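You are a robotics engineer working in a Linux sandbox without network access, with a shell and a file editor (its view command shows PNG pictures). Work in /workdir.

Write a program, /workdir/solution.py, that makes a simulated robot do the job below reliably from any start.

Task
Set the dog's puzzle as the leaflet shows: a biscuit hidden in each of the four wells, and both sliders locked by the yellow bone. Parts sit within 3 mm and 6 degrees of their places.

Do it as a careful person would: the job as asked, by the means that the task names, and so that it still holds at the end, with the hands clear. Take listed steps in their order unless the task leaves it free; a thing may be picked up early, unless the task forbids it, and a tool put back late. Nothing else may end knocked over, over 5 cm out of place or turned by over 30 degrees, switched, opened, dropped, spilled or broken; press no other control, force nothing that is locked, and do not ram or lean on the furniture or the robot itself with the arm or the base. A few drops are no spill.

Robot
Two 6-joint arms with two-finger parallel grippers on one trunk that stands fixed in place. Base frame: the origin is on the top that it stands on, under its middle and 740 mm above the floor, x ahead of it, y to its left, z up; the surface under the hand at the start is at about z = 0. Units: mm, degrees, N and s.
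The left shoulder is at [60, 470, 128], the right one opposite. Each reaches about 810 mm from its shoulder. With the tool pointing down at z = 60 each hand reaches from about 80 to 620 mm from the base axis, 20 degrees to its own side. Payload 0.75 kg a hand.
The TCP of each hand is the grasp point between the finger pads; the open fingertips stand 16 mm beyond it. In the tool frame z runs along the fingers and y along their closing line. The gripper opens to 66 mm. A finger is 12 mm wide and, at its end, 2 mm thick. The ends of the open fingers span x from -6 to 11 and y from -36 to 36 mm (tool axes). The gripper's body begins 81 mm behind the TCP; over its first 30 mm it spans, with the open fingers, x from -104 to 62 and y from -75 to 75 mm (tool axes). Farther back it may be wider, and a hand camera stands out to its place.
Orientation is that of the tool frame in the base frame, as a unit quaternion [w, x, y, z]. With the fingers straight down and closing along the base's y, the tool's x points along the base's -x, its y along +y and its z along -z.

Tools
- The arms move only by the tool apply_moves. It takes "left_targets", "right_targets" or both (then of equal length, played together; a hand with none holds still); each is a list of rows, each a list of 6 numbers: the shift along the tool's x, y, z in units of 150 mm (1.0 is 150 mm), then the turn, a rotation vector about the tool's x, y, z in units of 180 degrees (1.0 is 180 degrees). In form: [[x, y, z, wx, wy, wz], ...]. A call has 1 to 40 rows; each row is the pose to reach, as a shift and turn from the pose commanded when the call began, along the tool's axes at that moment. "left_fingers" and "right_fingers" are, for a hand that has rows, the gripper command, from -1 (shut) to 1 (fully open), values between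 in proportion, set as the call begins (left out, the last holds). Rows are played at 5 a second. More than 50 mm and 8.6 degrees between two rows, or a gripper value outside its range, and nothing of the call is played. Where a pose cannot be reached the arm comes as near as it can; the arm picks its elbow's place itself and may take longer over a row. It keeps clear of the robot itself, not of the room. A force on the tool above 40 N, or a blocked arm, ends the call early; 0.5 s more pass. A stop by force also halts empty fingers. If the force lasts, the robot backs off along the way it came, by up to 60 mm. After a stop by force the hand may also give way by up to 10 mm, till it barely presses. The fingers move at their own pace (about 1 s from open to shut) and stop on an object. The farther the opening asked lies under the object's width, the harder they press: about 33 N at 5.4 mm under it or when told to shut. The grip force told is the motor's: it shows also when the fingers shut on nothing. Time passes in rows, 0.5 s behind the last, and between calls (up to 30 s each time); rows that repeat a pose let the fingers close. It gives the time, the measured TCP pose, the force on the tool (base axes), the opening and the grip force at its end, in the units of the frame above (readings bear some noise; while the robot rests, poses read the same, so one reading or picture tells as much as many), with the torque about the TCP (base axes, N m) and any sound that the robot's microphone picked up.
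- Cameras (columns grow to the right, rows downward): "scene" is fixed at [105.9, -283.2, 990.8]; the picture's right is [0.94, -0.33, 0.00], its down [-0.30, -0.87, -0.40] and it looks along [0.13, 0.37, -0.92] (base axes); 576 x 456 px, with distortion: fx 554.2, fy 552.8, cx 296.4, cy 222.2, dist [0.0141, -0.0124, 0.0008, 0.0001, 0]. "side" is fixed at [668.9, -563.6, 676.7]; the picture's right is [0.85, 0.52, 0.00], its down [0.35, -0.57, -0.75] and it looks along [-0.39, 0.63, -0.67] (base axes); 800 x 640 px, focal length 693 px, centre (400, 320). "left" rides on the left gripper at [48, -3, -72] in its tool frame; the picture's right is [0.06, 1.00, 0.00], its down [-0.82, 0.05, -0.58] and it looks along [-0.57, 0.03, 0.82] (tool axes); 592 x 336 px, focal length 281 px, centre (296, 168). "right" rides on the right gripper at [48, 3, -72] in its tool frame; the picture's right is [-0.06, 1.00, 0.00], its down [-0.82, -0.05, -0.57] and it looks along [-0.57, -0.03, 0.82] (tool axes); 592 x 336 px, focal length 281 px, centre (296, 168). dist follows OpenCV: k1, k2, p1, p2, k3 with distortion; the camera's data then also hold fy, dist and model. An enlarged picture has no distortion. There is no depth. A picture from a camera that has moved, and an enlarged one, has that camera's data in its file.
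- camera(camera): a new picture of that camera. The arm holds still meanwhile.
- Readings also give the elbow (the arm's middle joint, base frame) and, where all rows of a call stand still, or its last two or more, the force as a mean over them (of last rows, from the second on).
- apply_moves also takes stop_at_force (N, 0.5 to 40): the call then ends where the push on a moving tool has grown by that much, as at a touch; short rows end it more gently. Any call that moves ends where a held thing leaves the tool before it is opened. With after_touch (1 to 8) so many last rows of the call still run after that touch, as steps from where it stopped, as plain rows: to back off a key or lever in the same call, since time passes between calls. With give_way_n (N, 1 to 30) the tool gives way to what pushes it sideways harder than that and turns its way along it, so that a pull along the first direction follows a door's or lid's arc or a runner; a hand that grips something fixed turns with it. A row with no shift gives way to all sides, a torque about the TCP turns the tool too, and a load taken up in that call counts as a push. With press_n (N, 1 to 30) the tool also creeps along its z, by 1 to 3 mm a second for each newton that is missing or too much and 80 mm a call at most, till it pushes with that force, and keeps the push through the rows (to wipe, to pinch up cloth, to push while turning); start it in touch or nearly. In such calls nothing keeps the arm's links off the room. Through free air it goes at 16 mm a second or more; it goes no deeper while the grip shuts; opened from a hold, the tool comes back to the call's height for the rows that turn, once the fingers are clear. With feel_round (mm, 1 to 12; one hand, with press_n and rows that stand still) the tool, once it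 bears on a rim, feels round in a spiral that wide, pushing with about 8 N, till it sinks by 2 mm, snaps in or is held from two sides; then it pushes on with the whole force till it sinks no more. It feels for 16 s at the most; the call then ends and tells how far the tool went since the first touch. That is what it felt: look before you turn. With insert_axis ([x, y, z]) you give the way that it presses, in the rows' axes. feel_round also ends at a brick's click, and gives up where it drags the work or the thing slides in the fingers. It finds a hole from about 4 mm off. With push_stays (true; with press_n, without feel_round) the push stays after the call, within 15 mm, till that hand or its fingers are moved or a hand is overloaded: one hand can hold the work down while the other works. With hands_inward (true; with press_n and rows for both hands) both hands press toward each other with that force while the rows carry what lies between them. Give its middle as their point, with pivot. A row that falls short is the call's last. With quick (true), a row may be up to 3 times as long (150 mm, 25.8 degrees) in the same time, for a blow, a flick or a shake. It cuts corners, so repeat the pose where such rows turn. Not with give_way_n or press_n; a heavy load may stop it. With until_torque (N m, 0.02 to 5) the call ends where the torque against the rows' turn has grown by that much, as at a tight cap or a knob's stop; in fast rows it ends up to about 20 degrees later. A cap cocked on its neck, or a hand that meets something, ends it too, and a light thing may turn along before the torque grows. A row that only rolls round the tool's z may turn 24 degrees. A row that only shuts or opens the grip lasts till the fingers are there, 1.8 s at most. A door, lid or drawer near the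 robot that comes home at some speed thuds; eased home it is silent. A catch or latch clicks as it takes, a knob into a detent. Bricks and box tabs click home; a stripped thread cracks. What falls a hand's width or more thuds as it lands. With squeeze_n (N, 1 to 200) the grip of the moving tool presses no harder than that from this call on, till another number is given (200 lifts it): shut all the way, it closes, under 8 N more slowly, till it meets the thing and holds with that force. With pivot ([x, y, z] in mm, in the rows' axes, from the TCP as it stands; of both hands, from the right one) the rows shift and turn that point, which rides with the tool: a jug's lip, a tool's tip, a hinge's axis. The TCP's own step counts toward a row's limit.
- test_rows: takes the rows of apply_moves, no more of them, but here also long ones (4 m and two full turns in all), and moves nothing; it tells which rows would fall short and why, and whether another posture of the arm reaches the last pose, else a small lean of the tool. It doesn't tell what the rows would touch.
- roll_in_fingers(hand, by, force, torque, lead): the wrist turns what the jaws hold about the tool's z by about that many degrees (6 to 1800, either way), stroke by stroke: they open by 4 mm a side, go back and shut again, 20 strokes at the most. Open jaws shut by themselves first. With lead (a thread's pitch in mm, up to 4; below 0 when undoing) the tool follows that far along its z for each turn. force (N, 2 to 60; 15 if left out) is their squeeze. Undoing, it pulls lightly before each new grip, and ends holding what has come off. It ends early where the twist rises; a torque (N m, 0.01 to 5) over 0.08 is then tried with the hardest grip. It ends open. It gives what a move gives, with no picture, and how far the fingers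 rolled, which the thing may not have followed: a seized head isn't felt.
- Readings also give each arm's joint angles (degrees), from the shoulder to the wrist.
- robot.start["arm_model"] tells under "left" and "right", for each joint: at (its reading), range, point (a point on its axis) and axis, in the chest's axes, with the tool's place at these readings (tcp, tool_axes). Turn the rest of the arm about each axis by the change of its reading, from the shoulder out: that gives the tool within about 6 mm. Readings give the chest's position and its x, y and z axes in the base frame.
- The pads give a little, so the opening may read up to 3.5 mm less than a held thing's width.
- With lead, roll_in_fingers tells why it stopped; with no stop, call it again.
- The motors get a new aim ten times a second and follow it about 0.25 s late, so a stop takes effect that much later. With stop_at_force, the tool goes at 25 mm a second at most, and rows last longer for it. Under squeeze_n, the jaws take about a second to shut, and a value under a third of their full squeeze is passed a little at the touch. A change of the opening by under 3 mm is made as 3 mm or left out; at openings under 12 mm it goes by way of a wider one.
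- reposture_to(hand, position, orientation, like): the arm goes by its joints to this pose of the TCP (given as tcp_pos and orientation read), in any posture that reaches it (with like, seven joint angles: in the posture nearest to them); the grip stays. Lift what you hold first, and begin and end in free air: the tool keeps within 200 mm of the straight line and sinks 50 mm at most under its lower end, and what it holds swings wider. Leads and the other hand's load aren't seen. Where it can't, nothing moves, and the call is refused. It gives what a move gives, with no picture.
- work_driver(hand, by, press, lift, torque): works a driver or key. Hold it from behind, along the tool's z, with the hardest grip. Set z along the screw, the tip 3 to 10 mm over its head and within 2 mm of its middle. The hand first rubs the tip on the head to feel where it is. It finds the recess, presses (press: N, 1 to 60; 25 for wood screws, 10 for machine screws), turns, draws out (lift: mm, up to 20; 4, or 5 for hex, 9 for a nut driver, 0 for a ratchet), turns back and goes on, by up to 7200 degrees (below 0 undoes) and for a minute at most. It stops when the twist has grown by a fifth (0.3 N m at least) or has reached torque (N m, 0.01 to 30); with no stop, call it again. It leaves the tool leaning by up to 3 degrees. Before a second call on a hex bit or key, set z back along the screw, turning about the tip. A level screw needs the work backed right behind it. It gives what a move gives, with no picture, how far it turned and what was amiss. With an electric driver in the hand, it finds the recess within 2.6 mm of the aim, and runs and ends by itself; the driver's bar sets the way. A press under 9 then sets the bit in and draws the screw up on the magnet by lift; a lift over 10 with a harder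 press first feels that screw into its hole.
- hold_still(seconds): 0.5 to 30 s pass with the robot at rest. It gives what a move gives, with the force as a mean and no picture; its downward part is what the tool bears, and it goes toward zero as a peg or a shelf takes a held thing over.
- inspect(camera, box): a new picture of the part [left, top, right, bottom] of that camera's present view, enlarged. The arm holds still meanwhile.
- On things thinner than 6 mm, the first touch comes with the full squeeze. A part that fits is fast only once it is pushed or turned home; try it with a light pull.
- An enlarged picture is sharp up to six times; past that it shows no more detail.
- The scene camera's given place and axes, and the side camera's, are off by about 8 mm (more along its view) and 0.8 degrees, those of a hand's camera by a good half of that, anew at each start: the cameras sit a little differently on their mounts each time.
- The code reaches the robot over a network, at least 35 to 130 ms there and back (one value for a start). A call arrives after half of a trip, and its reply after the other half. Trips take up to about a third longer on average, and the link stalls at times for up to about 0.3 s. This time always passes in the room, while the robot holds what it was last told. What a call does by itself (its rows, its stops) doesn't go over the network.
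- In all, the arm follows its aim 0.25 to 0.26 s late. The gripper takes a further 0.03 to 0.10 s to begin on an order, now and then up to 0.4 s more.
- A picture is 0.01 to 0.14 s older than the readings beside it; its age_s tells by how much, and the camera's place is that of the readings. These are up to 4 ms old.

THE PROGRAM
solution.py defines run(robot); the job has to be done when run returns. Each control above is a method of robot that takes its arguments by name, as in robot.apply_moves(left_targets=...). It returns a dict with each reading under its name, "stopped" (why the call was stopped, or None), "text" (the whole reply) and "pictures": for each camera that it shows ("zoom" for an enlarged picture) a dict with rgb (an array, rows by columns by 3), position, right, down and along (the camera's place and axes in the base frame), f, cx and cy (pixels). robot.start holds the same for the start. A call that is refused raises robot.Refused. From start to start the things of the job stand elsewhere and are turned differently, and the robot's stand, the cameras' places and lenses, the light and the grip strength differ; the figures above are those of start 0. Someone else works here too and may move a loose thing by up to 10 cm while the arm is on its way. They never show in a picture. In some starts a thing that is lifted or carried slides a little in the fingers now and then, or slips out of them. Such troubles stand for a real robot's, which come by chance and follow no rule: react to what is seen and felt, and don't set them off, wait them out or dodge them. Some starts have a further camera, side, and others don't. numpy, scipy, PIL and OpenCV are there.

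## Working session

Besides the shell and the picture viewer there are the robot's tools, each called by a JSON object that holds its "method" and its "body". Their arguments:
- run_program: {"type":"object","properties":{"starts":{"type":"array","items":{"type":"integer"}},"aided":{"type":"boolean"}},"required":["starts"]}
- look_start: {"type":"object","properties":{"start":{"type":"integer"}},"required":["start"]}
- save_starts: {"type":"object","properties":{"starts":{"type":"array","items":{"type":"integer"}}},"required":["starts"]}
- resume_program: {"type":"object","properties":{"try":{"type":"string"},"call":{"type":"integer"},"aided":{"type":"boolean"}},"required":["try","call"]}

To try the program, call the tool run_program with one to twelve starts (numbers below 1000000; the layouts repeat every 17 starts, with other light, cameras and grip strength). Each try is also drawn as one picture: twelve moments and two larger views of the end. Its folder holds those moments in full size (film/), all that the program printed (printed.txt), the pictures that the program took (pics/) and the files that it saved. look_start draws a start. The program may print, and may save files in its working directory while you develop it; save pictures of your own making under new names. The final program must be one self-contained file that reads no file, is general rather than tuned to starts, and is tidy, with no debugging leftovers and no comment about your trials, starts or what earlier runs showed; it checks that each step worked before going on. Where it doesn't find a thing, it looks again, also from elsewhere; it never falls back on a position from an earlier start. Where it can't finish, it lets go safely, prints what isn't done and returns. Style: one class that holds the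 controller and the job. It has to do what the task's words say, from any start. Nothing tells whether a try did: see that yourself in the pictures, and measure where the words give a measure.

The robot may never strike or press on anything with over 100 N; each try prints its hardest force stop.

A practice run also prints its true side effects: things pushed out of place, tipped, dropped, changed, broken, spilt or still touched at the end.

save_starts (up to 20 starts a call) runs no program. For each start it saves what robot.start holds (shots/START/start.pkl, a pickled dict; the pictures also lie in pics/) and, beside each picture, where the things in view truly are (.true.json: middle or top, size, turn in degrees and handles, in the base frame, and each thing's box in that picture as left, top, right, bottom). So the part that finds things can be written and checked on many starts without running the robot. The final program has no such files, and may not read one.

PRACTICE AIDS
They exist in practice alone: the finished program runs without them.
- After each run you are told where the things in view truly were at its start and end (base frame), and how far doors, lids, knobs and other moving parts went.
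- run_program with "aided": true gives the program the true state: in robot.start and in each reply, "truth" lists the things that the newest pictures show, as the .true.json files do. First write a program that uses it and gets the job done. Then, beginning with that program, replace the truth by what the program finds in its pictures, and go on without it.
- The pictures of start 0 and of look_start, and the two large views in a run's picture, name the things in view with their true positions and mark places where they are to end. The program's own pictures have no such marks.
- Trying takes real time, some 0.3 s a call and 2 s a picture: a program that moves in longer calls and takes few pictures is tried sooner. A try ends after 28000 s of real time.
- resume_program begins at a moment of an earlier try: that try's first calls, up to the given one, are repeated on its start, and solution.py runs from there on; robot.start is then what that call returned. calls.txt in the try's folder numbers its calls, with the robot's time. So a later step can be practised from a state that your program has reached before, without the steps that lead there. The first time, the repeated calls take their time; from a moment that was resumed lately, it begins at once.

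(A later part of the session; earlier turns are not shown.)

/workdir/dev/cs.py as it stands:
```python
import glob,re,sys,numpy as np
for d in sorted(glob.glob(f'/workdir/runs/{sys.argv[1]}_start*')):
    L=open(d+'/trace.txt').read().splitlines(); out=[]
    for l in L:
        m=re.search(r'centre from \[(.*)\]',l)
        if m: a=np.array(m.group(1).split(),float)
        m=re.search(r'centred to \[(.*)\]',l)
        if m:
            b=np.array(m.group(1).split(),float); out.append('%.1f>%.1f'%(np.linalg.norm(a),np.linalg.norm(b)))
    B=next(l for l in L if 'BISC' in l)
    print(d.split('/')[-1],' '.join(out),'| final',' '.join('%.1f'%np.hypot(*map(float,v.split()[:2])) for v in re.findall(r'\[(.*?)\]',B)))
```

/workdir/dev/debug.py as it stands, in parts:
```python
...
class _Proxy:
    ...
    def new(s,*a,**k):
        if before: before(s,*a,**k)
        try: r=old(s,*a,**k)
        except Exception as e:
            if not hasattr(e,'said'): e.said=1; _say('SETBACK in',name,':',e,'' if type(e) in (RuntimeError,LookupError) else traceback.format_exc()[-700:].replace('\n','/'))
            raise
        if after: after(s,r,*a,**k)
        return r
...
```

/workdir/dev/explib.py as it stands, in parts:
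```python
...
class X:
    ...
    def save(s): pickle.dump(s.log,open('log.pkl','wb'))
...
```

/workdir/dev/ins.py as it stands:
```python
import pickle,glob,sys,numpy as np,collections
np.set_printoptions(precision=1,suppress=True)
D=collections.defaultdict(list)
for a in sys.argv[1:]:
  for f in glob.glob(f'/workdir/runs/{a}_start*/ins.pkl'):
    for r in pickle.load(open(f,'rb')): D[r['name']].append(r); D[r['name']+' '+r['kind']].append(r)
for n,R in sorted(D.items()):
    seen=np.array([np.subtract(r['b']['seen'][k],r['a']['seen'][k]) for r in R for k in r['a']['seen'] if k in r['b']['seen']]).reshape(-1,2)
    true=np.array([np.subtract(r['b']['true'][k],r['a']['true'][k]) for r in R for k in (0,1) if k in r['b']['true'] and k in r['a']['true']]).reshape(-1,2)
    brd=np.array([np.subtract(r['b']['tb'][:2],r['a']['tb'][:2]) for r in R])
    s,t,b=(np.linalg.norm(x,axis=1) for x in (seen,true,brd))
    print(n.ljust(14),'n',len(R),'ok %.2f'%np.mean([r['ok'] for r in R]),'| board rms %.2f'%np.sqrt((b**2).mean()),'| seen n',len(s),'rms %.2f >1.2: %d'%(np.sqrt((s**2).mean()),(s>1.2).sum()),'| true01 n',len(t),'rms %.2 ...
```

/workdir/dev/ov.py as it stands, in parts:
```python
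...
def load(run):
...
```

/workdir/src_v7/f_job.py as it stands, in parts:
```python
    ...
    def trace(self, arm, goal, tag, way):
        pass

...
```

{"method": "run_program", "body": {"starts": [0,1,2,3,4,5,6,7,8,9,10,11], "aided": true}}

```text
start 0: the program ran to its end; ended at 1159 s after 835 calls; force stops 0; side effects: puzzle slider0 is still touched; picture: runs/032_start0/film.png
truly, at the start (base frame, mm): dog puzzle board middle [356.0, 23.0, 21.0], turned -84.0 degrees; dog biscuit middle [188.0, 38.0, 8.0], turned -76.0 degrees; dog biscuit middle [165.0, 224.0, 8.0], turned 82.0 degrees; dog biscuit middle [162.0, 106.0, 8.0], turned 42.0 degrees; dog biscuit middle [262.0, 236.0, 8.0], turned 154.0 degrees; blue slider middle [369.0, 212.0, 18.0], turned 172.0 degrees; blue slider middle [378.0, -181.0, 18.0], turned -9.0 degrees; yellow bone block middle [193.0, -121.0, 17.0], turned 39.0 degrees; red round cover middle [471.0, -257.0, 26.0], turned 173.0 degrees; green square cover middle [506.0, 126.0, 20.0], turned -180.0 degrees; leaflet middle [645.0, 67.0, 133.0], turned -90.0 degrees
truly, at the end (base frame, mm): dog puzzle board middle [351.0, 28.0, 21.0], turned -87.0 degrees; dog biscuit middle [315.0, -28.0, 17.0], turned -134.0 degrees; dog biscuit middle [394.0, 80.0, 17.0], turned 109.0 degrees; dog biscuit middle [397.0, -21.0, 17.0], turned 3.0 degrees; dog biscuit middle [312.0, 82.0, 17.0], turned 139.0 degrees; blue slider middle [313.0, 25.0, 69.0], turned 92.0 degrees; blue slider middle [378.0, -181.0, 18.0], turned -9.0 degrees; yellow bone block middle [193.0, -121.0, 17.0], turned 39.0 degrees; red round cover middle [471.0, -257.0, 26.0], turned 173.0 degrees; green square cover middle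 [506.0, 126.0, 20.0], turned -180.0 degrees; leaflet middle [645.0, 67.0, 133.0], turned -90.0 degrees
32 insertions

start 1: the program ran to its end; ended at 1042 s after 770 calls; force stops 0; side effects: puzzle slider1 is still touched; picture: runs/032_start1/film.png
truly, at the start (base frame, mm): dog puzzle board middle [352.0, 49.0, 21.0], turned 12.0 degrees; dog biscuit middle [307.0, -190.0, 8.0], turned 6.0 degrees; dog biscuit middle [252.0, -252.0, 8.0], turned -2.0 degrees; dog biscuit middle [-2.0, -146.0, 8.0], turned 12.0 degrees; dog biscuit middle [4.0, -205.0, 8.0], turned 139.0 degrees; blue slider middle [108.0, -156.0, 18.0], turned 151.0 degrees; blue slider middle [82.0, 304.0, 18.0], turned 2.0 degrees; yellow bone block middle [198.0, 274.0, 17.0], turned 86.0 degrees; red round cover middle [151.0, 90.0, 26.0], turned 155.0 degrees; green square cover middle [378.0, -196.0, 20.0], turned -8.0 degrees
truly, at the end (base frame, mm): dog puzzle board middle [340.0, 84.0, 21.0], turned 1.0 degrees; dog biscuit middle [396.0, 43.0, 17.0], turned 50.0 degrees; dog biscuit middle [289.0, 126.0, 17.0], turned 16.0 degrees; dog biscuit middle [391.0, 127.0, 17.0], turned -121.0 degrees; dog biscuit middle [286.0, 40.0, 17.0], turned 136.0 degrees; blue slider middle [108.0, -156.0, 18.0], turned 151.0 degrees; blue slider middle [340.0, 44.0, 70.0], turned -179.0 degrees; yellow bone block middle [198.0, 274.0, 17.0], turned 86.0 degrees; red round cover middle [151.0, 90.0, 26.0], turned 155.0 degrees; green square cover middle [378.0, -196.0, 20.0], turned -8.0 degrees
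32 insertions

start 2: the program ran to its end; ended at 1083 s after 803 calls; force stops 0; side effects: puzzle bone is still touched; picture: runs/032_start2/film.png
truly, at the start (base frame, mm): dog puzzle board middle [350.0, 9.0, 21.0], turned 170.0 degrees; dog biscuit middle [374.0, -197.0, 8.0], turned -108.0 degrees; dog biscuit middle [214.0, -271.0, 8.0], turned 128.0 degrees; dog biscuit middle [157.0, -223.0, 8.0], turned 46.0 degrees; dog biscuit middle [4.0, -251.0, 8.0], turned 93.0 degrees; blue slider middle [47.0, -135.0, 18.0], turned -99.0 degrees; blue slider middle [-5.0, 225.0, 18.0], turned -141.0 degrees; yellow bone block middle [352.0, 239.0, 17.0], turned -126.0 degrees; red round cover middle [135.0, -29.0, 26.0], turned 115.0 degrees; green square cover middle [219.0, -164.0, 20.0], turned 78.0 degrees
truly, at the end (base frame, mm): dog puzzle board middle [349.0, 17.0, 21.0], turned 169.0 degrees; dog biscuit middle [302.0, 64.0, 17.0], turned -90.0 degrees; dog biscuit middle [390.0, -40.0, 17.0], turned 117.0 degrees; dog biscuit middle [410.0, 43.0, 17.0], turned 34.0 degrees; dog biscuit middle [290.0, -18.0, 17.0], turned 166.0 degrees; blue slider middle [47.0, -135.0, 18.0], turned -99.0 degrees; blue slider middle [-5.0, 225.0, 18.0], turned -141.0 degrees; yellow bone block middle [358.0, 56.0, 73.0], turned -12.0 degrees; red round cover middle [135.0, -29.0, 26.0], turned 115.0 degrees; green square cover middle [219.0, -164.0, 20.0], turned 78.0 degrees
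32 insertions

start 3: the program ran to its end; ended at 973 s after 761 calls; force stops 0; side effects: puzzle bone is still touched; picture: runs/032_start3/film.png
truly, at the start (base frame, mm): dog puzzle board middle [193.0, 9.0, 21.0], turned 164.0 degrees; dog biscuit middle [121.0, 205.0, 8.0], turned 95.0 degrees; dog biscuit middle [125.0, 264.0, 8.0], turned -52.0 degrees; dog biscuit middle [229.0, 206.0, 8.0], turned 66.0 degrees; dog biscuit middle [208.0, 302.0, 8.0], turned 133.0 degrees; blue slider middle [306.0, 243.0, 18.0], turned 1.0 degrees; blue slider middle [251.0, -254.0, 18.0], turned -129.0 degrees; yellow bone block middle [284.0, -352.0, 17.0], turned 164.0 degrees; red round cover middle [405.0, -160.0, 26.0], turned 14.0 degrees; green square cover middle [347.0, 386.0, 20.0], turned 133.0 degrees; leaflet middle [563.0, 181.0, 133.0], turned -71.0 degrees
truly, at the end (base frame, mm): dog puzzle board middle [189.0, 2.0, 21.0], turned 165.0 degrees; dog biscuit middle [252.0, 25.0, 17.0], turned -104.0 degrees; dog biscuit middle [148.0, 57.0, 17.0], turned -63.0 degrees; dog biscuit middle [227.0, -55.0, 17.0], turned 96.0 degrees; dog biscuit middle [126.0, -28.0, 17.0], turned -78.0 degrees; blue slider middle [306.0, 243.0, 18.0], turned 1.0 degrees; blue slider middle [251.0, -254.0, 18.0], turned -129.0 degrees; yellow bone block middle [200.0, 40.0, 70.0], turned 165.0 degrees; red round cover middle [405.0, -160.0, 26.0], turned 14.0 degrees; green square cover middle [347.0, 386.0, 20.0], turned 133.0 degrees; leaflet middle [563.0, 181.0, 133.0], turned -71.0 degrees
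Setback: the biscuit is no longer where it was
32 insertions

start 4: the program ran to its end; ended at 1151 s after 978 calls; force stops 0; side effects: puzzle slider1 is still touched; picture: runs/032_start4/film.png
truly, at the start (base frame, mm): dog puzzle board middle [213.0, -97.0, 21.0], turned -180.0 degrees; dog biscuit middle [355.0, 61.0, 8.0], turned 12.0 degrees; dog biscuit middle [285.0, 185.0, 8.0], turned 50.0 degrees; dog biscuit middle [432.0, 24.0, 8.0], turned -33.0 degrees; dog biscuit middle [388.0, 210.0, 8.0], turned -165.0 degrees; blue slider middle [463.0, 124.0, 18.0], turned -3.0 degrees; blue slider middle [340.0, -245.0, 18.0], turned 166.0 degrees; yellow bone block middle [132.0, -323.0, 17.0], turned -28.0 degrees; red round cover middle [242.0, -277.0, 26.0], turned 33.0 degrees; green square cover middle [316.0, 308.0, 20.0], turned -15.0 degrees; leaflet middle [631.0, -97.0, 133.0], turned -90.0 degrees
truly, at the end (base frame, mm): dog puzzle board middle [209.0, -94.0, 21.0], turned -176.0 degrees; dog biscuit middle [148.0, -56.0, 17.0], turned -12.0 degrees; dog biscuit middle [161.0, -142.0, 17.0], turned 110.0 degrees; dog biscuit middle [267.0, -136.0, 17.0], turned -26.0 degrees; dog biscuit middle [264.0, -51.0, 17.0], turned 152.0 degrees; blue slider middle [463.0, 124.0, 18.0], turned -3.0 degrees; blue slider middle [205.0, -50.0, 75.0], turned -177.0 degrees; yellow bone block middle [132.0, -323.0, 17.0], turned -28.0 degrees; red round cover middle [242.0, -277.0, 26.0], turned 33.0 degrees; green square cover middle [316.0, 308.0, 20.0], turned -15.0 degrees; leaflet middle [631.0, -97.0, 133.0], turned -90.0 degrees
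Setback: the slider needs another grip
32 insertions

start 5: the program ran to its end; ended at 1060 s after 803 calls; force stops 0; side effects: puzzle slider1 is still touched; picture: runs/032_start5/film.png
truly, at the start (base frame, mm): dog puzzle board middle [245.0, 10.0, 21.0], turned 137.0 degrees; dog biscuit middle [234.0, 221.0, 8.0], turned -103.0 degrees; dog biscuit middle [253.0, 272.0, 8.0], turned -14.0 degrees; dog biscuit middle [315.0, 250.0, 8.0], turned -86.0 degrees; dog biscuit middle [373.0, 280.0, 8.0], turned 67.0 degrees; blue slider middle [477.0, 101.0, 18.0], turned 114.0 degrees; blue slider middle [299.0, -316.0, 18.0], turned 159.0 degrees; yellow bone block middle [198.0, -230.0, 17.0], turned 177.0 degrees; red round cover middle [479.0, -200.0, 26.0], turned 169.0 degrees; green square cover middle [468.0, 314.0, 20.0], turned -37.0 degrees; leaflet middle [662.0, 50.0, 133.0], turned -82.0 degrees
truly, at the end (base frame, mm): dog puzzle board middle [243.0, 7.0, 21.0], turned 139.0 degrees; dog biscuit middle [252.0, -60.0, 17.0], turned -117.0 degrees; dog biscuit middle [226.0, 72.0, 17.0], turned -42.0 degrees; dog biscuit middle [173.0, 6.0, 17.0], turned -133.0 degrees; dog biscuit middle [310.0, 0.0, 17.0], turned 148.0 degrees; blue slider middle [477.0, 101.0, 18.0], turned 114.0 degrees; blue slider middle [271.0, 37.0, 72.0], turned 138.0 degrees; yellow bone block middle [198.0, -230.0, 17.0], turned 177.0 degrees; red round cover middle [479.0, -200.0, 26.0], turned 169.0 degrees; green square cover middle [468.0, 314.0, 20.0], turned -37.0 degrees; leaflet middle [662.0, 50.0, 133.0], turned -82.0 degrees
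Setback: the slider needs another grip
32 insertions

start 6: the program ran to its end; ended at 1039 s after 816 calls; force stops 0; side effects: puzzle bone is still touched; picture: runs/032_start6/film.png
truly, at the start (base frame, mm): dog puzzle board middle [235.0, -42.0, 21.0], turned 28.0 degrees; dog biscuit middle [186.0, 129.0, 8.0], turned -64.0 degrees; dog biscuit middle [148.0, 283.0, 8.0], turned -57.0 degrees; dog biscuit middle [322.0, 209.0, 8.0], turned 60.0 degrees; dog biscuit middle [291.0, 309.0, 8.0], turned 67.0 degrees; blue slider middle [438.0, 224.0, 18.0], turned 110.0 degrees; blue slider middle [304.0, -372.0, 18.0], turned 136.0 degrees; yellow bone block middle [493.0, -245.0, 17.0], turned 25.0 degrees; red round cover middle [210.0, -317.0, 26.0], turned -109.0 degrees; green square cover middle [359.0, 300.0, 20.0], turned -30.0 degrees; leaflet middle [640.0, 60.0, 133.0], turned -96.0 degrees
truly, at the end (base frame, mm): dog puzzle board middle [235.0, -42.0, 21.0], turned 28.0 degrees; dog biscuit middle [303.0, -51.0, 17.0], turned -68.0 degrees; dog biscuit middle [260.0, 24.0, 17.0], turned -103.0 degrees; dog biscuit middle [205.0, -102.0, 17.0], turned -73.0 degrees; dog biscuit middle [169.0, -26.0, 17.0], turned -37.0 degrees; blue slider middle [438.0, 224.0, 18.0], turned 110.0 degrees; blue slider middle [304.0, -372.0, 18.0], turned 136.0 degrees; yellow bone block middle [258.0, -77.0, 70.0], turned 29.0 degrees; red round cover middle [210.0, -317.0, 26.0], turned -109.0 degrees; green square cover middle [359.0, 300.0, 20.0], turned -30.0 degrees; leaflet middle [640.0, 60.0, 133.0], turned -96.0 degrees
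Setback: the biscuit is no longer where it was
32 insertions

start 7: the program ran to its end; ended at 1090 s after 845 calls; force stops 0; side effects: puzzle slider1 is still touched; picture: runs/032_start7/film.png
truly, at the start (base frame, mm): dog puzzle board middle [308.0, -64.0, 21.0], turned -180.0 degrees; dog biscuit middle [265.0, 106.0, 8.0], turned -91.0 degrees; dog biscuit middle [206.0, 140.0, 8.0], turned 158.0 degrees; dog biscuit middle [258.0, 166.0, 8.0], turned -132.0 degrees; dog biscuit middle [198.0, 251.0, 8.0], turned 165.0 degrees; blue slider middle [418.0, 126.0, 18.0], turned -173.0 degrees; blue slider middle [283.0, -294.0, 18.0], turned -17.0 degrees; yellow bone block middle [160.0, -241.0, 17.0], turned 74.0 degrees; red round cover middle [380.0, -206.0, 26.0], turned 110.0 degrees; green square cover middle [304.0, 319.0, 20.0], turned 172.0 degrees; leaflet middle [586.0, -112.0, 133.0], turned -97.0 degrees
truly, at the end (base frame, mm): dog puzzle board middle [299.0, -89.0, 21.0], turned -178.0 degrees; dog biscuit middle [356.0, -44.0, 17.0], turned -99.0 degrees; dog biscuit middle [351.0, -128.0, 17.0], turned 128.0 degrees; dog biscuit middle [244.0, -48.0, 17.0], turned -150.0 degrees; dog biscuit middle [249.0, -133.0, 17.0], turned -177.0 degrees; blue slider middle [418.0, 126.0, 18.0], turned -173.0 degrees; blue slider middle [297.0, -50.0, 73.0], turned 3.0 degrees; yellow bone block middle [160.0, -241.0, 17.0], turned 74.0 degrees; red round cover middle [380.0, -206.0, 26.0], turned 110.0 degrees; green square cover middle [304.0, 319.0, 20.0], turned 172.0 degrees; leaflet middle [586.0, -112.0, 133.0], turned -97.0 degrees
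32 insertions

start 8: the program ran to its end; ended at 1040 s after 896 calls; force stops 0; side effects: puzzle bone is still touched; picture: runs/032_start8/film.png
truly, at the start (base frame, mm): dog puzzle board middle [219.0, 12.0, 21.0], turned -11.0 degrees; dog biscuit middle [234.0, 201.0, 8.0], turned 77.0 degrees; dog biscuit middle [251.0, 265.0, 8.0], turned -53.0 degrees; dog biscuit middle [325.0, 179.0, 8.0], turned 2.0 degrees; dog biscuit middle [332.0, 294.0, 8.0], turned 102.0 degrees; blue slider middle [462.0, 129.0, 18.0], turned -60.0 degrees; blue slider middle [325.0, -422.0, 18.0], turned -52.0 degrees; yellow bone block middle [292.0, -294.0, 17.0], turned 104.0 degrees; red round cover middle [209.0, -146.0, 26.0], turned 95.0 degrees; green square cover middle [494.0, 214.0, 20.0], turned -106.0 degrees; leaflet middle [632.0, -152.0, 133.0], turned -104.0 degrees
truly, at the end (base frame, mm): dog puzzle board middle [218.0, 9.0, 21.0], turned -10.0 degrees; dog biscuit middle [277.0, 46.0, 17.0], turned -173.0 degrees; dog biscuit middle [175.0, 63.0, 17.0], turned -3.0 degrees; dog biscuit middle [156.0, -19.0, 17.0], turned -41.0 degrees; dog biscuit middle [266.0, -40.0, 17.0], turned 16.0 degrees; blue slider middle [462.0, 129.0, 18.0], turned -60.0 degrees; blue slider middle [325.0, -422.0, 18.0], turned -52.0 degrees; yellow bone block middle [208.0, -27.0, 73.0], turned 170.0 degrees; red round cover middle [209.0, -146.0, 26.0], turned 95.0 degrees; green square cover middle [494.0, 214.0, 20.0], turned -106.0 degrees; leaflet middle [632.0, -152.0, 133.0], turned -104.0 degrees
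32 insertions

start 9: the program ran to its end; ended at 1005 s after 777 calls; force stops 0; side effects: puzzle slider1 is still touched; picture: runs/032_start9/film.png
truly, at the start (base frame, mm): dog puzzle board middle [368.0, -108.0, 21.0], turned -82.0 degrees; dog biscuit middle [175.0, -35.0, 8.0], turned 164.0 degrees; dog biscuit middle [244.0, 60.0, 8.0], turned 101.0 degrees; dog biscuit middle [443.0, 80.0, 8.0], turned -125.0 degrees; dog biscuit middle [336.0, 221.0, 8.0], turned -55.0 degrees; blue slider middle [377.0, 89.0, 18.0], turned 0.0 degrees; blue slider middle [347.0, -320.0, 18.0], turned 90.0 degrees; yellow bone block middle [458.0, -429.0, 17.0], turned -22.0 degrees; red round cover middle [160.0, -248.0, 26.0], turned -90.0 degrees; green square cover middle [357.0, 294.0, 20.0], turned -133.0 degrees; leaflet middle [640.0, -10.0, 133.0], turned -76.0 degrees
truly, at the end (base frame, mm): dog puzzle board middle [363.0, -112.0, 21.0], turned -79.0 degrees; dog biscuit middle [331.0, -174.0, 17.0], turned 100.0 degrees; dog biscuit middle [314.0, -67.0, 17.0], turned 48.0 degrees; dog biscuit middle [399.0, -54.0, 17.0], turned -156.0 degrees; dog biscuit middle [419.0, -154.0, 17.0], turned -152.0 degrees; blue slider middle [377.0, 89.0, 18.0], turned 0.0 degrees; blue slider middle [324.0, -120.0, 72.0], turned 102.0 degrees; yellow bone block middle [458.0, -429.0, 17.0], turned -22.0 degrees; red round cover middle [160.0, -248.0, 26.0], turned -90.0 degrees; green square cover middle [357.0, 294.0, 20.0], turned -133.0 degrees; leaflet middle [640.0, -10.0, 133.0], turned -76.0 degrees
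32 insertions

start 10: the program ran to its end; ended at 655 s after 484 calls; force stops 0; side effects: puzzle bone is still touched; picture: runs/032_start10/film.png
truly, at the start (base frame, mm): dog puzzle board middle [217.0, -48.0, 21.0], turned -92.0 degrees; dog biscuit middle [-5.0, 223.0, 8.0], turned 141.0 degrees; dog biscuit middle [141.0, 304.0, 8.0], turned 40.0 degrees; dog biscuit middle [72.0, 88.0, 8.0], turned 164.0 degrees; dog biscuit middle [234.0, 221.0, 8.0], turned 138.0 degrees; blue slider middle [233.0, 134.0, 18.0], turned 179.0 degrees; blue slider middle [108.0, -309.0, 18.0], turned -42.0 degrees; yellow bone block middle [16.0, -172.0, 17.0], turned 152.0 degrees; red round cover middle [284.0, -230.0, 26.0], turned 115.0 degrees; green square cover middle [219.0, 340.0, 20.0], turned 50.0 degrees; leaflet middle [511.0, -137.0, 133.0], turned -86.0 degrees
truly, at the end (base frame, mm): dog puzzle board middle [215.0, -57.0, 21.0], turned -88.0 degrees; dog biscuit middle [174.0, -1.0, 17.0], turned 144.0 degrees; dog biscuit middle [262.0, -105.0, 17.0], turned -177.0 degrees; dog biscuit middle [175.0, -111.0, 17.0], turned -98.0 degrees; dog biscuit middle [259.0, -1.0, 17.0], turned 136.0 degrees; blue slider middle [233.0, 134.0, 18.0], turned 179.0 degrees; blue slider middle [108.0, -309.0, 18.0], turned -42.0 degrees; yellow bone block middle [176.0, -57.0, 65.0], turned -88.0 degrees; red round cover middle [284.0, -230.0, 26.0], turned 115.0 degrees; green square cover middle [219.0, 340.0, 20.0], turned 50.0 degrees; leaflet middle [511.0, -137.0, 133.0], turned -86.0 degrees
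ended the right hand was stopped: out of reach
12 insertions

start 11: the program ran to its end; ended at 965 s after 773 calls; force stops 0; side effects: puzzle bone is still touched; picture: runs/032_start11/film.png
truly, at the start (base frame, mm): dog puzzle board middle [285.0, 14.0, 21.0], turned -120.0 degrees; dog biscuit middle [85.0, 170.0, 8.0], turned 136.0 degrees; dog biscuit middle [193.0, 369.0, 8.0], turned -57.0 degrees; dog biscuit middle [194.0, 233.0, 8.0], turned -75.0 degrees; dog biscuit middle [116.0, 240.0, 8.0], turned -156.0 degrees; blue slider middle [340.0, 221.0, 18.0], turned -79.0 degrees; blue slider middle [387.0, -339.0, 18.0], turned 51.0 degrees; yellow bone block middle [253.0, -234.0, 17.0], turned 140.0 degrees; red round cover middle [392.0, -176.0, 26.0], turned 95.0 degrees; green square cover middle [361.0, 305.0, 20.0], turned 160.0 degrees; leaflet middle [562.0, 11.0, 133.0], turned -87.0 degrees
truly, at the end (base frame, mm): dog puzzle board middle [277.0, 1.0, 21.0], turned -117.0 degrees; dog biscuit middle [340.0, 29.0, 17.0], turned 154.0 degrees; dog biscuit middle [296.0, -64.0, 17.0], turned 97.0 degrees; dog biscuit middle [218.0, -27.0, 17.0], turned -73.0 degrees; dog biscuit middle [270.0, 72.0, 17.0], turned -151.0 degrees; blue slider middle [340.0, 221.0, 18.0], turned -79.0 degrees; blue slider middle [387.0, -339.0, 18.0], turned 51.0 degrees; yellow bone block middle [241.0, 20.0, 72.0], turned -117.0 degrees; red round cover middle [392.0, -176.0, 26.0], turned 95.0 degrees; green square cover middle [361.0, 305.0, 20.0], turned 160.0 degrees; leaflet middle [562.0, 11.0, 133.0], turned -87.0 degrees
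32 insertions
```

```bash
cd /workdir && python3 dev/ins.py 032; cat > dev/ins2.py <<'EOF'
import pickle,glob,sys,numpy as np
np.set_printoptions(precision=1,suppress=True,floatmode='fixed',sign=' ',linewidth=220)
R=[(f.split('/')[-2],r) for a in sys.argv[1:] for f in glob.glob(f'/workdir/runs/{a}_start*/ins.pkl') for r in pickle.load(open(f,'rb'))]
rows=[]
for n,r in R:
    d={k:np.subtract(r['b']['true'][k],r['a']['true'][k]) for k in r['a']['true'] if k in r['b']['true']}
    s={k:np.subtract(r['b']['seen'][k],r['a']['seen'][k]) for k in r['a']['seen'] if k in r['b']['seen']}
    b=(np.linalg.inv(r['a']['board'])@r['b']['board']); 
    m=max([np.linalg.norm(s.get(k,v*0.8)) for k,v in d.items()] or [0])
    rows.append((m,n,r,d,s,np.r_[b[:2,3],np.degrees(b[1,0])]))
for m,n,r,d,s,b in sorted(rows,key=lambda x:-x[0])[:22]:
    print('%.1f'%m,n[9:],r['name'],r['kind'][:2],r['ok'],r['way'][:2].astype(int),'brd',b,'z',r['ats'][:,2],'y',r['ats'][:,1]*r['way'][1],' '.join(f'{k}{s.get(k,v)}' for k,v in sorted(d.items()) if np.linalg.norm(s.get(k,v))>1.2))
B=np.array([np.linalg.norm(x[5][:2]) for x in rows]); M=np.array([x[0] for x in rows])
for lo,hi in ((0,.5),(.5,1),(1,1.5),(1.5,2),(2,3),(3,99)):
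    i=(B>=lo)&(B<hi); print(lo,hi,i.sum(),'%.2f'%M[i].mean(),(M[i]>1.5).sum())
EOF
python3 dev/ins2.py 032
```

```text
A              n 91 ok 0.91 | board rms 1.23 | seen n 50 rms 0.35 >1.2: 0 | true01 n 182 rms 0.67 >1.9: 1 [1.4 1.4 2.9]
A bone         n 43 ok 0.84 | board rms 1.09 | seen n 29 rms 0.37 >1.2: 0 | true01 n 86 rms 0.61 >1.9: 0 [1.2 1.4 1.4]
A slider       n 48 ok 0.98 | board rms 1.35 | seen n 21 rms 0.31 >1.2: 0 | true01 n 96 rms 0.73 >1.9: 1 [1.4 1.4 2.9]
less           n 91 ok 0.87 | board rms 0.85 | seen n 49 rms 0.27 >1.2: 0 | true01 n 182 rms 0.66 >1.9: 3 [2.  2.  2.1]
less bone      n 43 ok 0.81 | board rms 0.68 | seen n 29 rms 0.30 >1.2: 0 | true01 n 86 rms 0.50 >1.9: 0 [1.4 1.4 1.4]
less slider    n 48 ok 0.92 | board rms 0.98 | seen n 20 rms 0.23 >1.2: 0 | true01 n 96 rms 0.78 >1.9: 3 [2.  2.  2.1]
slow           n 91 ok 0.89 | board rms 1.05 | seen n 54 rms 0.31 >1.2: 0 | true01 n 182 rms 0.72 >1.9: 3 [2.2 2.2 4.1]
slow bone      n 43 ok 0.84 | board rms 0.88 | seen n 30 rms 0.32 >1.2: 0 | true01 n 86 rms 0.61 >1.9: 0 [1.4 1.4 1.6]
slow slider    n 48 ok 0.94 | board rms 1.18 | seen n 24 rms 0.28 >1.2: 0 | true01 n 96 rms 0.81 >1.9: 3 [2.2 2.2 4.1]
soft           n 91 ok 0.89 | board rms 0.85 | seen n 47 rms 0.34 >1.2: 0 | true01 n 182 rms 0.73 >1.9: 5 [2.3 2.5 3.2]
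soft bone      n 43 ok 0.84 | board rms 0.78 | seen n 25 rms 0.38 >1.2: 0 | true01 n 86 rms 0.65 >1.9: 3 [2.1 2.1 2.5]
soft slider    n 48 ok 0.94 | board rms 0.90 | seen n 22 rms 0.29 >1.2: 0 | true01 n 96 rms 0.79 >1.9: 2 [1.9 2.3 3.2]
4.0 7 soft sl True [ 1  1] brd [ 0.6  0.8 -0.1] z [ 8.5  8.0  8.2  9.6  6.2  0.4] y [-2.7 -1.8 -2.9 -0.1 -0.6  0.9] 0[-3.0  1.0] 2[ 5.0 -0.1]
3.3 9 slow sl True [ 1 -1] brd [ 1.0 -1.0  0.7] z [13.2  9.8  7.0  6.4  1.6 -0.3] y [-3.6 -3.2 -2.3  1.0  1.6  0.8] 0[-0.2 -2.2] 1[-0.2 -4.1] 2[ 1.6 -0.2]
2.4 9 A sl True [ 1 -1] brd [ 0.6 -1.5  0.6] z [ 6.9  7.8  6.7  5.3  2.2 -0.1] y [-2.5 -1.2 -1.9  0.8  1.7  1.8] 0[-0.3  2.9]
2.0 3 soft bo True [ 1  1] brd [ 0.1  0.6  0.1] z [ 11.9   9.9   9.9   6.9   6.1   1.5] y [-3.8 -3.2 -5.1  0.6  1.0  0.6] 0[-1.9  1.7] 1[-1.7 -1.2] 2[-0.5  1.6]
1.9 4 soft sl True [ 1 -1] brd [ 1.5 -0.8  0.8] z [11.6 11.2  6.8  2.8  2.0 -0.2] y [-4.3 -4.3 -4.3 -0.1 -0.1  0.3] 0[ 1.3  1.9]
1.8 2 A bo False [-1  1] brd [-2.0  1.6 -0.7] z [ 8.2  6.2  6.0  6.0  5.9  5.5] y [-7.4 -6.7 -6.0 -4.2 -3.9 -2.8] 2[ 0.6  2.1]
1.8 0 slow sl True [-1 -1] brd [-1.4 -0.7 -0.7] z [ 6.5  7.5  4.0  4.9  2.5  0.7] y [-3.4 -1.3  0.2  1.5  2.0  2.2] 1[-1.9  1.1]
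1.7 7 less sl True [-1  1] brd [-0.1  0.5  0.1] z [ 9.2  7.2  6.3  4.2  3.7  0.4] y [-4.3 -2.2 -1.9 -1.3 -1.4 -1.0] 0[-0.7  2.0]
1.7 2 soft bo True [-1  1] brd [-0.5  0.5  0.1] z [ 9.2  7.1  5.8  5.9  5.6  1.4] y [-4.7 -5.6 -3.3  0.5  0.5  0.9] 0[ 0.8 -1.9] 2[-0.6 -1.9] 3[-1.6 -0.3]
1.7 3 A bo True [ 1  1] brd [ 0.1  0.7  0.1] z [ 13.2   8.9   8.9   6.3   5.4   0.9] y [-2.3 -2.9 -5.1  1.3  1.4  1.6] 2[ 1.8  1.2] 3[ 0.8 -0.9]
1.7 3 slow bo True [ 1  1] brd [-0.3  1.3 -0.2] z [ 12.6   9.9   9.3   6.9   4.5   1.0] y [-2.8 -3.1 -4.1  1.6  1.6  1.9] 0[-0.3 -1.2] 2[-1.8 -1.2] 3[-0.8  0.9]
1.7 9 soft sl True [ 1 -1] brd [ 0.4 -0.4  0.2] z [12.5 11.7  7.4  6.4  2.9 -0.3] y [-5.4 -5.4 -5.9  0.5  0.7 -0.1] 3[ 1.8 -1.1]
1.6 0 soft sl True [-1 -1] brd [-0.8 -0.1 -0.4] z [ 8.0 11.2  6.1  5.3  6.9 -1.3] y [-4.3 -4.6 -4.0  0.1  0.1  0.8] 3[-1.8  1.0]
1.6 1 less sl True [ 1  1] brd [ 0.1  1.0 -0.1] z [ 5.1  4.1  4.0  4.8  4.5  0.2] y [ 0.5 -0.0 -0.5  1.5  1.4  1.8] 0[ 1.7 -1.1]
1.6 11 A bo True [ 1  1] brd [ 1.1 -0.3  0.4] z [ 7.0  8.6  7.4  7.4  3.3  0.8] y [-3.9 -4.2 -3.8 -1.6  1.6  0.7] 0[ 1.3 -0.4] 2[ 0.9 -1.8]
1.6 0 less sl True [-1 -1] brd [-1.3 -1.1 -0.8] z [ 9.8  7.6  6.9  6.3  0.9 -0.9] y [-3.4 -1.9 -2.3  0.2  0.6  0.6] 0[ 1.7 -1.0] 1[ 1.6 -0.1] 3[-0.9 -1.1]
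1.6 7 slow sl True [-1  1] brd [ 0.1  1.6  0.2] z [ 7.1  7.4  6.6  3.4  3.7 -0.6] y [-5.5 -4.7 -4.3 -1.3  0.0 -0.4] 3[ 1.8 -0.9]
1.5 2 soft bo True [-1 -1] brd [-0.0  0.3 -0.2] z [ 11.2   7.5   7.6   2.0   1.8   0.6] y [-3.0 -1.6 -2.0  0.0  0.1  0.6] 2[-0.8 -0.9] 3[-1.8  0.7]
1.5 0 soft sl False [ 1  1] brd [ 0.3  0.4 -0.1] z [ 10.5   8.0   7.1   2.9   2.5   0.4] y [-6.2 -5.2 -4.2  0.0 -0.1  0.3] 0[ 0.7  1.0] 1[ 1.7  0.9]
1.4 10 A bo True [ 1  1] brd [ 4.2 -0.9  1.5] z [ 6.4  8.7  6.1  5.6  5.6  0.3] y [-4.7 -5.5 -5.5 -5.5 -1.6 -0.5] 2[ 1.6  0.9]
1.4 5 less sl True [ 1 -1] brd [ 0.2 -1.2  0.5] z [ 8.7  8.2  7.1  3.3  2.4 -0.0] y [-6.2 -5.9 -3.6  0.1  1.6  0.2] 0[ 0.1  1.6] 1[-1.2  1.2] 2[ 0.1  1.6]
1.3 0 soft sl True [-1 -1] brd [-0.5 -0.4 -0.6] z [ 12.6  11.6   7.4   7.2   2.9   0.7] y [-5.0 -4.7 -4.7  1.6  1.5  1.1] 0[-1.2  1.1]
0 0.5 228 0.29 2
0.5 1 70 0.77 8
1 1.5 23 1.09 3
1.5 2 17 1.21 5
2 3 17 0.95 1
3 99 9 0.99 0
```

```bash
cd /workdir && python3 dev/cs.py 026; python3 dev/cs.py 025; python3 dev/cs.py 029; python3 dev/cs.py 030; cat > /tmp/q.py <<'EOF'
import glob,re,numpy as np
V=[]
for run in ('026','029','030'):
  for d in sorted(glob.glob(f'/workdir/runs/{run}_start*')):
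    L=open(d+'/trace.txt').read().splitlines(); on=False; out=[]
    for l in L:
        if 'PLAN slider' in l: on=True
        if on and 'INSPECT biscuit' in l and 'False' not in l:
            v=np.array(re.findall(r'\[(.*?)\]',l)[0].split(),float); out.append(np.hypot(*v[:2]))
    V+=out
print(np.sort(V).round(1))
EOF
python3 /tmp/q.py
```

```text
026_start73 3.5>2.4 2.4>2.0 2.0>0.4 3.6>1.7 1.7>1.4 3.8>1.8 1.8>0.9 | final 0.4 0.3 1.1 0.4
026_start74 1.7>0.6 | final 1.4 1.5 1.3 1.0
026_start75 1.6>1.7 1.7>0.5 | final 1.0 0.2 0.9 0.9
026_start76  | final 1.8 1.5 0.9 1.0
026_start77 2.6>0.8 2.2>0.7 | final 0.7 1.6 1.1 0.4
026_start78 2.8>1.1 | final 1.8 2.9 1.5 0.4
026_start79  | final 1.0 1.0 0.8 1.2
026_start80 3.1>1.0 2.3>0.5 | final 1.7 1.7 1.5 1.2
026_start81 2.4>0.7 3.3>1.0 | final 0.5 0.7 0.8 1.2
026_start82 2.7>1.2 | final 86.8 85.2 0.7 1.0
026_start83 4.2>2.2 2.2>0.9 3.0>0.7 | final 1.7 1.5 0.6 1.3
026_start84 3.2>1.2 1.7>2.0 2.0>0.5 | final 1.2 0.0 0.7 1.0
025_start61 1.7>1.8 1.8>1.0 5.2>0.7 3.2>1.3 | final 1.5 1.6 1.6 85.2
025_start62 3.1>0.7 2.5>2.1 2.1>0.9 | final 86.3 86.6 0.2 1.6
025_start63  | final 1.1 1.2 0.8 1.5
025_start64 3.2>1.0 2.8>1.5 2.3>0.7 | final 1.2 0.9 1.7 1.1
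025_start65 2.1>0.3 2.5>2.3 2.3>0.3 3.3>1.1 | final 2.6 0.9 0.6 1.6
025_start66 1.7>0.3 3.5>1.5 | final 1.1 1.6 0.6 1.0
025_start67 2.8>1.6 2.2>1.6 3.5>1.4 | final 1.5 0.9 1.7 86.3
025_start68 2.8>1.6 1.6>0.7 2.4>1.8 1.8>0.9 | final 4.2 1.7 1.6 0.9
025_start69 2.2>0.8 2.4>1.3 | final 2.0 0.9 0.3 1.8
025_start70 2.4>2.4 2.4>1.0 1.9>1.5 | final 1.3 1.8 0.3 1.2
025_start71 2.2>0.5 3.4>1.0 | final 2.1 84.3 1.8 1.8
025_start72 1.9>0.9 3.5>0.4 3.2>0.8 2.8>1.2 | final 1.8 0.5 2.0 1.0
029_start1001 2.1>0.7 1.7>2.2 2.2>2.0 2.0>0.4 | final 0.6 2.5 0.5 0.9
029_start1003  | final 137.6 85.7 104.2 0.4
029_start1007 1.7>0.7 1.6>0.8 1.6>0.7 2.3>1.1 | final 2.5 0.5 2.0 1.0
030_start1001 2.7>2.4 1.9>1.3 1.9>1.3 4.1>0.9 | final 1.9 1.1 1.8 1.2
030_start1007 3.7>1.6 1.6>1.2 3.2>0.2 | final 0.9 0.9 1.6 1.0
030_start1009 1.6>0.6 3.5>0.5 3.5>1.5 | final 1.3 0.3 1.3 1.0
030_start1012  | final 0.5 2.1 1.3 1.4
[0.2 0.2 0.3 0.4 0.4 0.4 0.5 0.6 0.6 0.6 0.6 0.6 0.6 0.6 0.6 0.6 0.6 0.6
 0.7 0.7 0.7 0.7 0.7 0.7 0.7 0.7 0.7 0.8 0.8 0.9 0.9 0.9 0.9 0.9 0.9 0.9
 0.9 1.  1.  1.  1.  1.  1.  1.  1.  1.  1.  1.  1.  1.1 1.1 1.1 1.1 1.1
 1.1 1.1 1.1 1.1 1.2 1.2 1.2 1.2 1.3 1.3 1.3 1.3 1.3 1.4 1.4 1.4 1.4 1.5
 1.5 1.6 1.6 1.7 1.7 1.8 1.9 2.2 2.2 2.3 3.2]
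```

```bash
cd /workdir && grep -n "SETBACK\|PLAN\|SURVEY" runs/030_start1001/trace.txt | cut -c1-220; grep -B14 -m1 "no free way" runs/030_start1001/trace.txt | grep -v "boardfit\|WATCH" | cut -c1-170; echo; grep -n "SETBACK\|PLAN\|SURVEY" runs/030_start1007/trace.txt | cut -c1-220 | head -12; grep -h SETBACK runs/02[356]_*/trace.txt runs/029*/trace.txt runs/03[02]*/trace.txt | sed 's/.*SETBACK//' | sed 's/left\|right/X/; s/biscuit\|slider\|bone\|round cover\|square cover/P/' | sort | uniq -c | sort -rn
```

```text
7:  12   13.3 SURVEY board [247.8 60.8 -35.2] leaflet [-85.0 33.0 90.0 1.2] ['bi[166 -276]', 'bi[60 -167]', 'bi[225 -204]', 'bi[193 -139]', 'sl[-28 -191]', 'sl[45 232]', 'bo[260 312]', 'ro[150 275]', 'sq[360 -128]']
24:  28   54.7 SURVEY board [240.3 56.2 -35.5] leaflet [-91.0 30.0 90.0 1.2] ['bi[157 -281]', 'bi[52 -171]', 'bi[217 -209]', 'bi[185 -143]', 'sl[-36 -194]', 'sl[38 229]', 'bo[254 307]', 'ro[143 271]', 'sq[352 -133]']
25:  28   54.7 PLAN biscuit right [185 -143] -> [56 -40]  yaw 75 lean 10 cost 2.0
78:  64   96.0 PLAN biscuit right [219 -207] -> [-56 -40]  yaw 60 lean 10 cost 3.9
136: 109  150.2 SETBACK in travel : the right hand finds no free way 
138: 111  152.0 SETBACK in travel : the right hand finds no free way 
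140: 113  153.9 SETBACK in travel : the right hand finds no free way 
195: 147  199.9 PLAN biscuit right [52 -171] -> [52 46]  yaw 90 lean 20 cost 6.5
277: 192  253.2 PLAN biscuit right [157 -281] -> [-52 46]  yaw 150 lean 20 cost 8.3
434: 277  361.2 PLAN slider left [42 222] -> [-56 -40]  yaw 210 lean 0 cost 0.6
526: 329  432.5 PLAN slider right [-39 -186] -> [56 -40]  yaw 300 lean 10 cost 1.6
647: 396  514.6 PLAN bone left [252 287] -> [0 -40]  yaw 270 lean 0 cost 0.6
710: 431  559.2 PLAN round cover left [146 254] -> [-52 46]  yaw 315 lean 0 cost 0.0
767: 463  597.5 PLAN square cover right [357 -130] -> [52 46]  yaw 15 lean 20 cost 4.0
 102  141.7     grip change [-0.1 -0.1 0.2 0.0 -0.0 -0.0] 25.2
 102  141.7     board True [-0.1 0.0 -1.1 0.0 -0.1 0.0]
 102  141.7     load at [-56.0 -37.7 26.7] tilt 0.5 lead [0.2 -0.5 -0.3 0.0 -0.8 -0.0]
 104  144.2       glide 18 miss [-1.0 -1.2 -13.3] stretch 0.89
 106  146.6       glide 18 miss [-0.9 -2.7 -7.4] stretch 0.90
 107  149.2       travel 20 miss [0.5 -0.6 0.3] low 186 stretch 0.92
 108  149.2     board True [-3.4 -0.4 -1.7 -0.1 -0.1 0.3]
 108  149.2   INSPECT biscuit True share 1.00 n 40 hug 0.00 afloat 0 [2.7 0.0 -0.0 -0.0 0.0 0.0] true [3.3 -0.4 0.0] tilt 0 yaw -0
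 108  149.2 NOTE centre from [2.7 0.0]
 109  150.2 SETBACK in travel : the right hand finds no free way 

7:  12   14.1 SURVEY board [208.4 -96.2 179.9] leaflet [530.0 -99.0 -91.0 1.3] ['bi[386 211]', 'bi[282 186]', 'bi[429 24]', 'bi[352 62]', 'sl[460 124]', 'bo[126 -322]', 'sq[314 310]', 'sl[336 -245]', 'ro[238 -277]']
24:  28   55.1 SURVEY board [212.9 -98.6 179.9] leaflet [536.0 -102.0 -91.0 1.3] ['bi[390 209]', 'bi[286 184]', 'bi[434 22]', 'bi[356 59]', 'sl[464 122]', 'bo[131 -325]', 'sq[319 307]', 'sl[341 -248]', 'ro[243 -280]']
25:  28   55.1 PLAN biscuit left [356 59] -> [56 -40]  yaw 300 lean 10 cost 2.8
67:  61   97.8 PLAN biscuit left [390 209] -> [-56 -40]  yaw 315 lean 20 cost 4.0
162: 123  182.3 PLAN biscuit right [434 19] -> [-52 46]  yaw 45 lean 30 cost 6.9
227: 165  231.8 PLAN biscuit left [286 184] -> [52 46]  yaw 210 lean 30 cost 9.4
238: 178  252.9 SETBACK in carry : the left hand cannot put the biscuit there as it holds it 
246: 188  265.5 PLAN biscuit left [330 206] -> [52 46]  yaw 30 lean 30 cost 10.1
291: 217  309.5 PLAN slider right [338 -250] -> [-56 -40]  yaw 285 lean 0 cost 0.6
294: 221  319.1 SETBACK in pick : the slider needs another grip 
295: 222  320.2 PLAN slider right [340 -246] -> [-56 -40]  yaw 30 lean 0 cost 0.8
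426: 302  418.1 PLAN slider left [466 121] -> [56 -40]  yaw 300 lean 20 cost 2.9
     13  in pick : the P is no longer where it was 
      9  in pick : the P needs another grip 
      5  in travel : the X hand finds no free way 
      5  in pick : the P is not where it was 
      2  in inspect : the P does not lie in its place 
      2  in carry : the X hand cannot put the P there as it holds it 
      1  in follow : the X hand was stopped: out of reach 
      1  in bring : the X hand was stopped: out of reach 
```

```bash
cd /workdir && ls runs/030_start1001/pics | head -14; python3 -c "
from PIL import Image; import glob
f=[sorted(glob.glob('runs/030_start1001/pics/*_%s.png'%n))[1:2] for n in ('scene','side')]; f=sum(f,[])
ims=[Image.open(x).convert('RGB') for x in f]; W=Image.new('RGB',(sum(i.width for i in ims),max(i.height for i in ims))); x=0
for i in ims: W.paste(i,(x,0)); x+=i.width
W.save('pics/m.png')"; grep -h -m1 SURVEY runs/02[56]_*/trace.txt | sed 's/.*board//; s/\[.bi.*//' | sort | awk '{print}' | cut -c1-80; grep -l "no free way" runs/02[356]_*/trace.txt runs/029*/trace.txt runs/03[02]*/trace.txt
```

```text
000_left.json
000_left.png
000_right.json
000_right.png
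000_scene.json
000_scene.png
000_side.json
000_side.png
005_left.json
005_left.png
010_right.json
010_right.png
013_side.json
013_side.png
 [190.7 17.1 164.7] leaflet [467.0 162.0 -71.0 1.3] 
 [204.5 -45.7 -68.6] leaflet [-82.0 48.0 90.0 1.1] 
 [216.1 -118.2 -179.1] leaflet [536.0 -108.0 -89.0 1.3] 
 [216.7 -52.1 -91.9] leaflet [416.0 -147.0 -88.0 1.3] 
 [216.9 -52.6 -92.0] leaflet [413.0 -153.0 -86.0 1.3] 
 [219.6 -62.1 -67.9] leaflet [-64.0 18.0 92.0 1.0] 
 [227.6 -27.1 28.3] leaflet [536.0 87.0 -97.0 1.3] 
 [240.5 2.5 136.7] leaflet [560.0 27.0 -83.0 1.3] 
 [244.7 10.4 -11.5] leaflet [563.0 -135.0 -105.0 1.2] ['sl[347 -425]', 'bo[314 -
 [252.3 66.5 -35.1] leaflet [-76.0 36.0 89.0 1.2] 
 [255.4 51.8 -35.4] leaflet [-79.0 15.0 88.0 1.2] 
 [273.7 13.3 -120.1] leaflet [455.0 3.0 -88.0 1.3] 
 [275.9 27.6 -119.2] leaflet [455.0 18.0 -86.0 1.3] ['sl[383 -325]', 'bi[182 382
 [304.9 19.4 -174.0] leaflet [584.0 -33.0 -88.0 1.3] 
 [307.7 16.6 -175.0] leaflet [587.0 -42.0 -88.0 1.3] 
 [308.3 -60.4 180.0] leaflet [488.0 -99.0 -98.0 1.3] 
 [332.3 -97.5 -93.5] leaflet [563.0 -120.0 -86.0 1.3] 
 [334.6 -122.2 -93.9] leaflet [563.0 -141.0 -88.0 1.3] 
 [341.8 17.7 170.0] leaflet [-85.0 102.0 92.0 1.2] 
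 [352.1 56.2 12.3] leaflet [-82.0 45.0 92.0 1.1] 
 [353.3 3.7 -84.2] leaflet [548.0 48.0 -91.0 1.2] 
 [355.8 -109.7 -82.2] leaflet [533.0 -33.0 -77.0 1.3] 
 [382.7 215.5 -39.6] leaflet [-85.0 108.0 93.0 1.1] 
 [385.9 230.1 -39.6] leaflet [-79.0 114.0 92.0 1.3] 
runs/023_start55/trace.txt
runs/025_start61/trace.txt
runs/030_start1001/trace.txt
```

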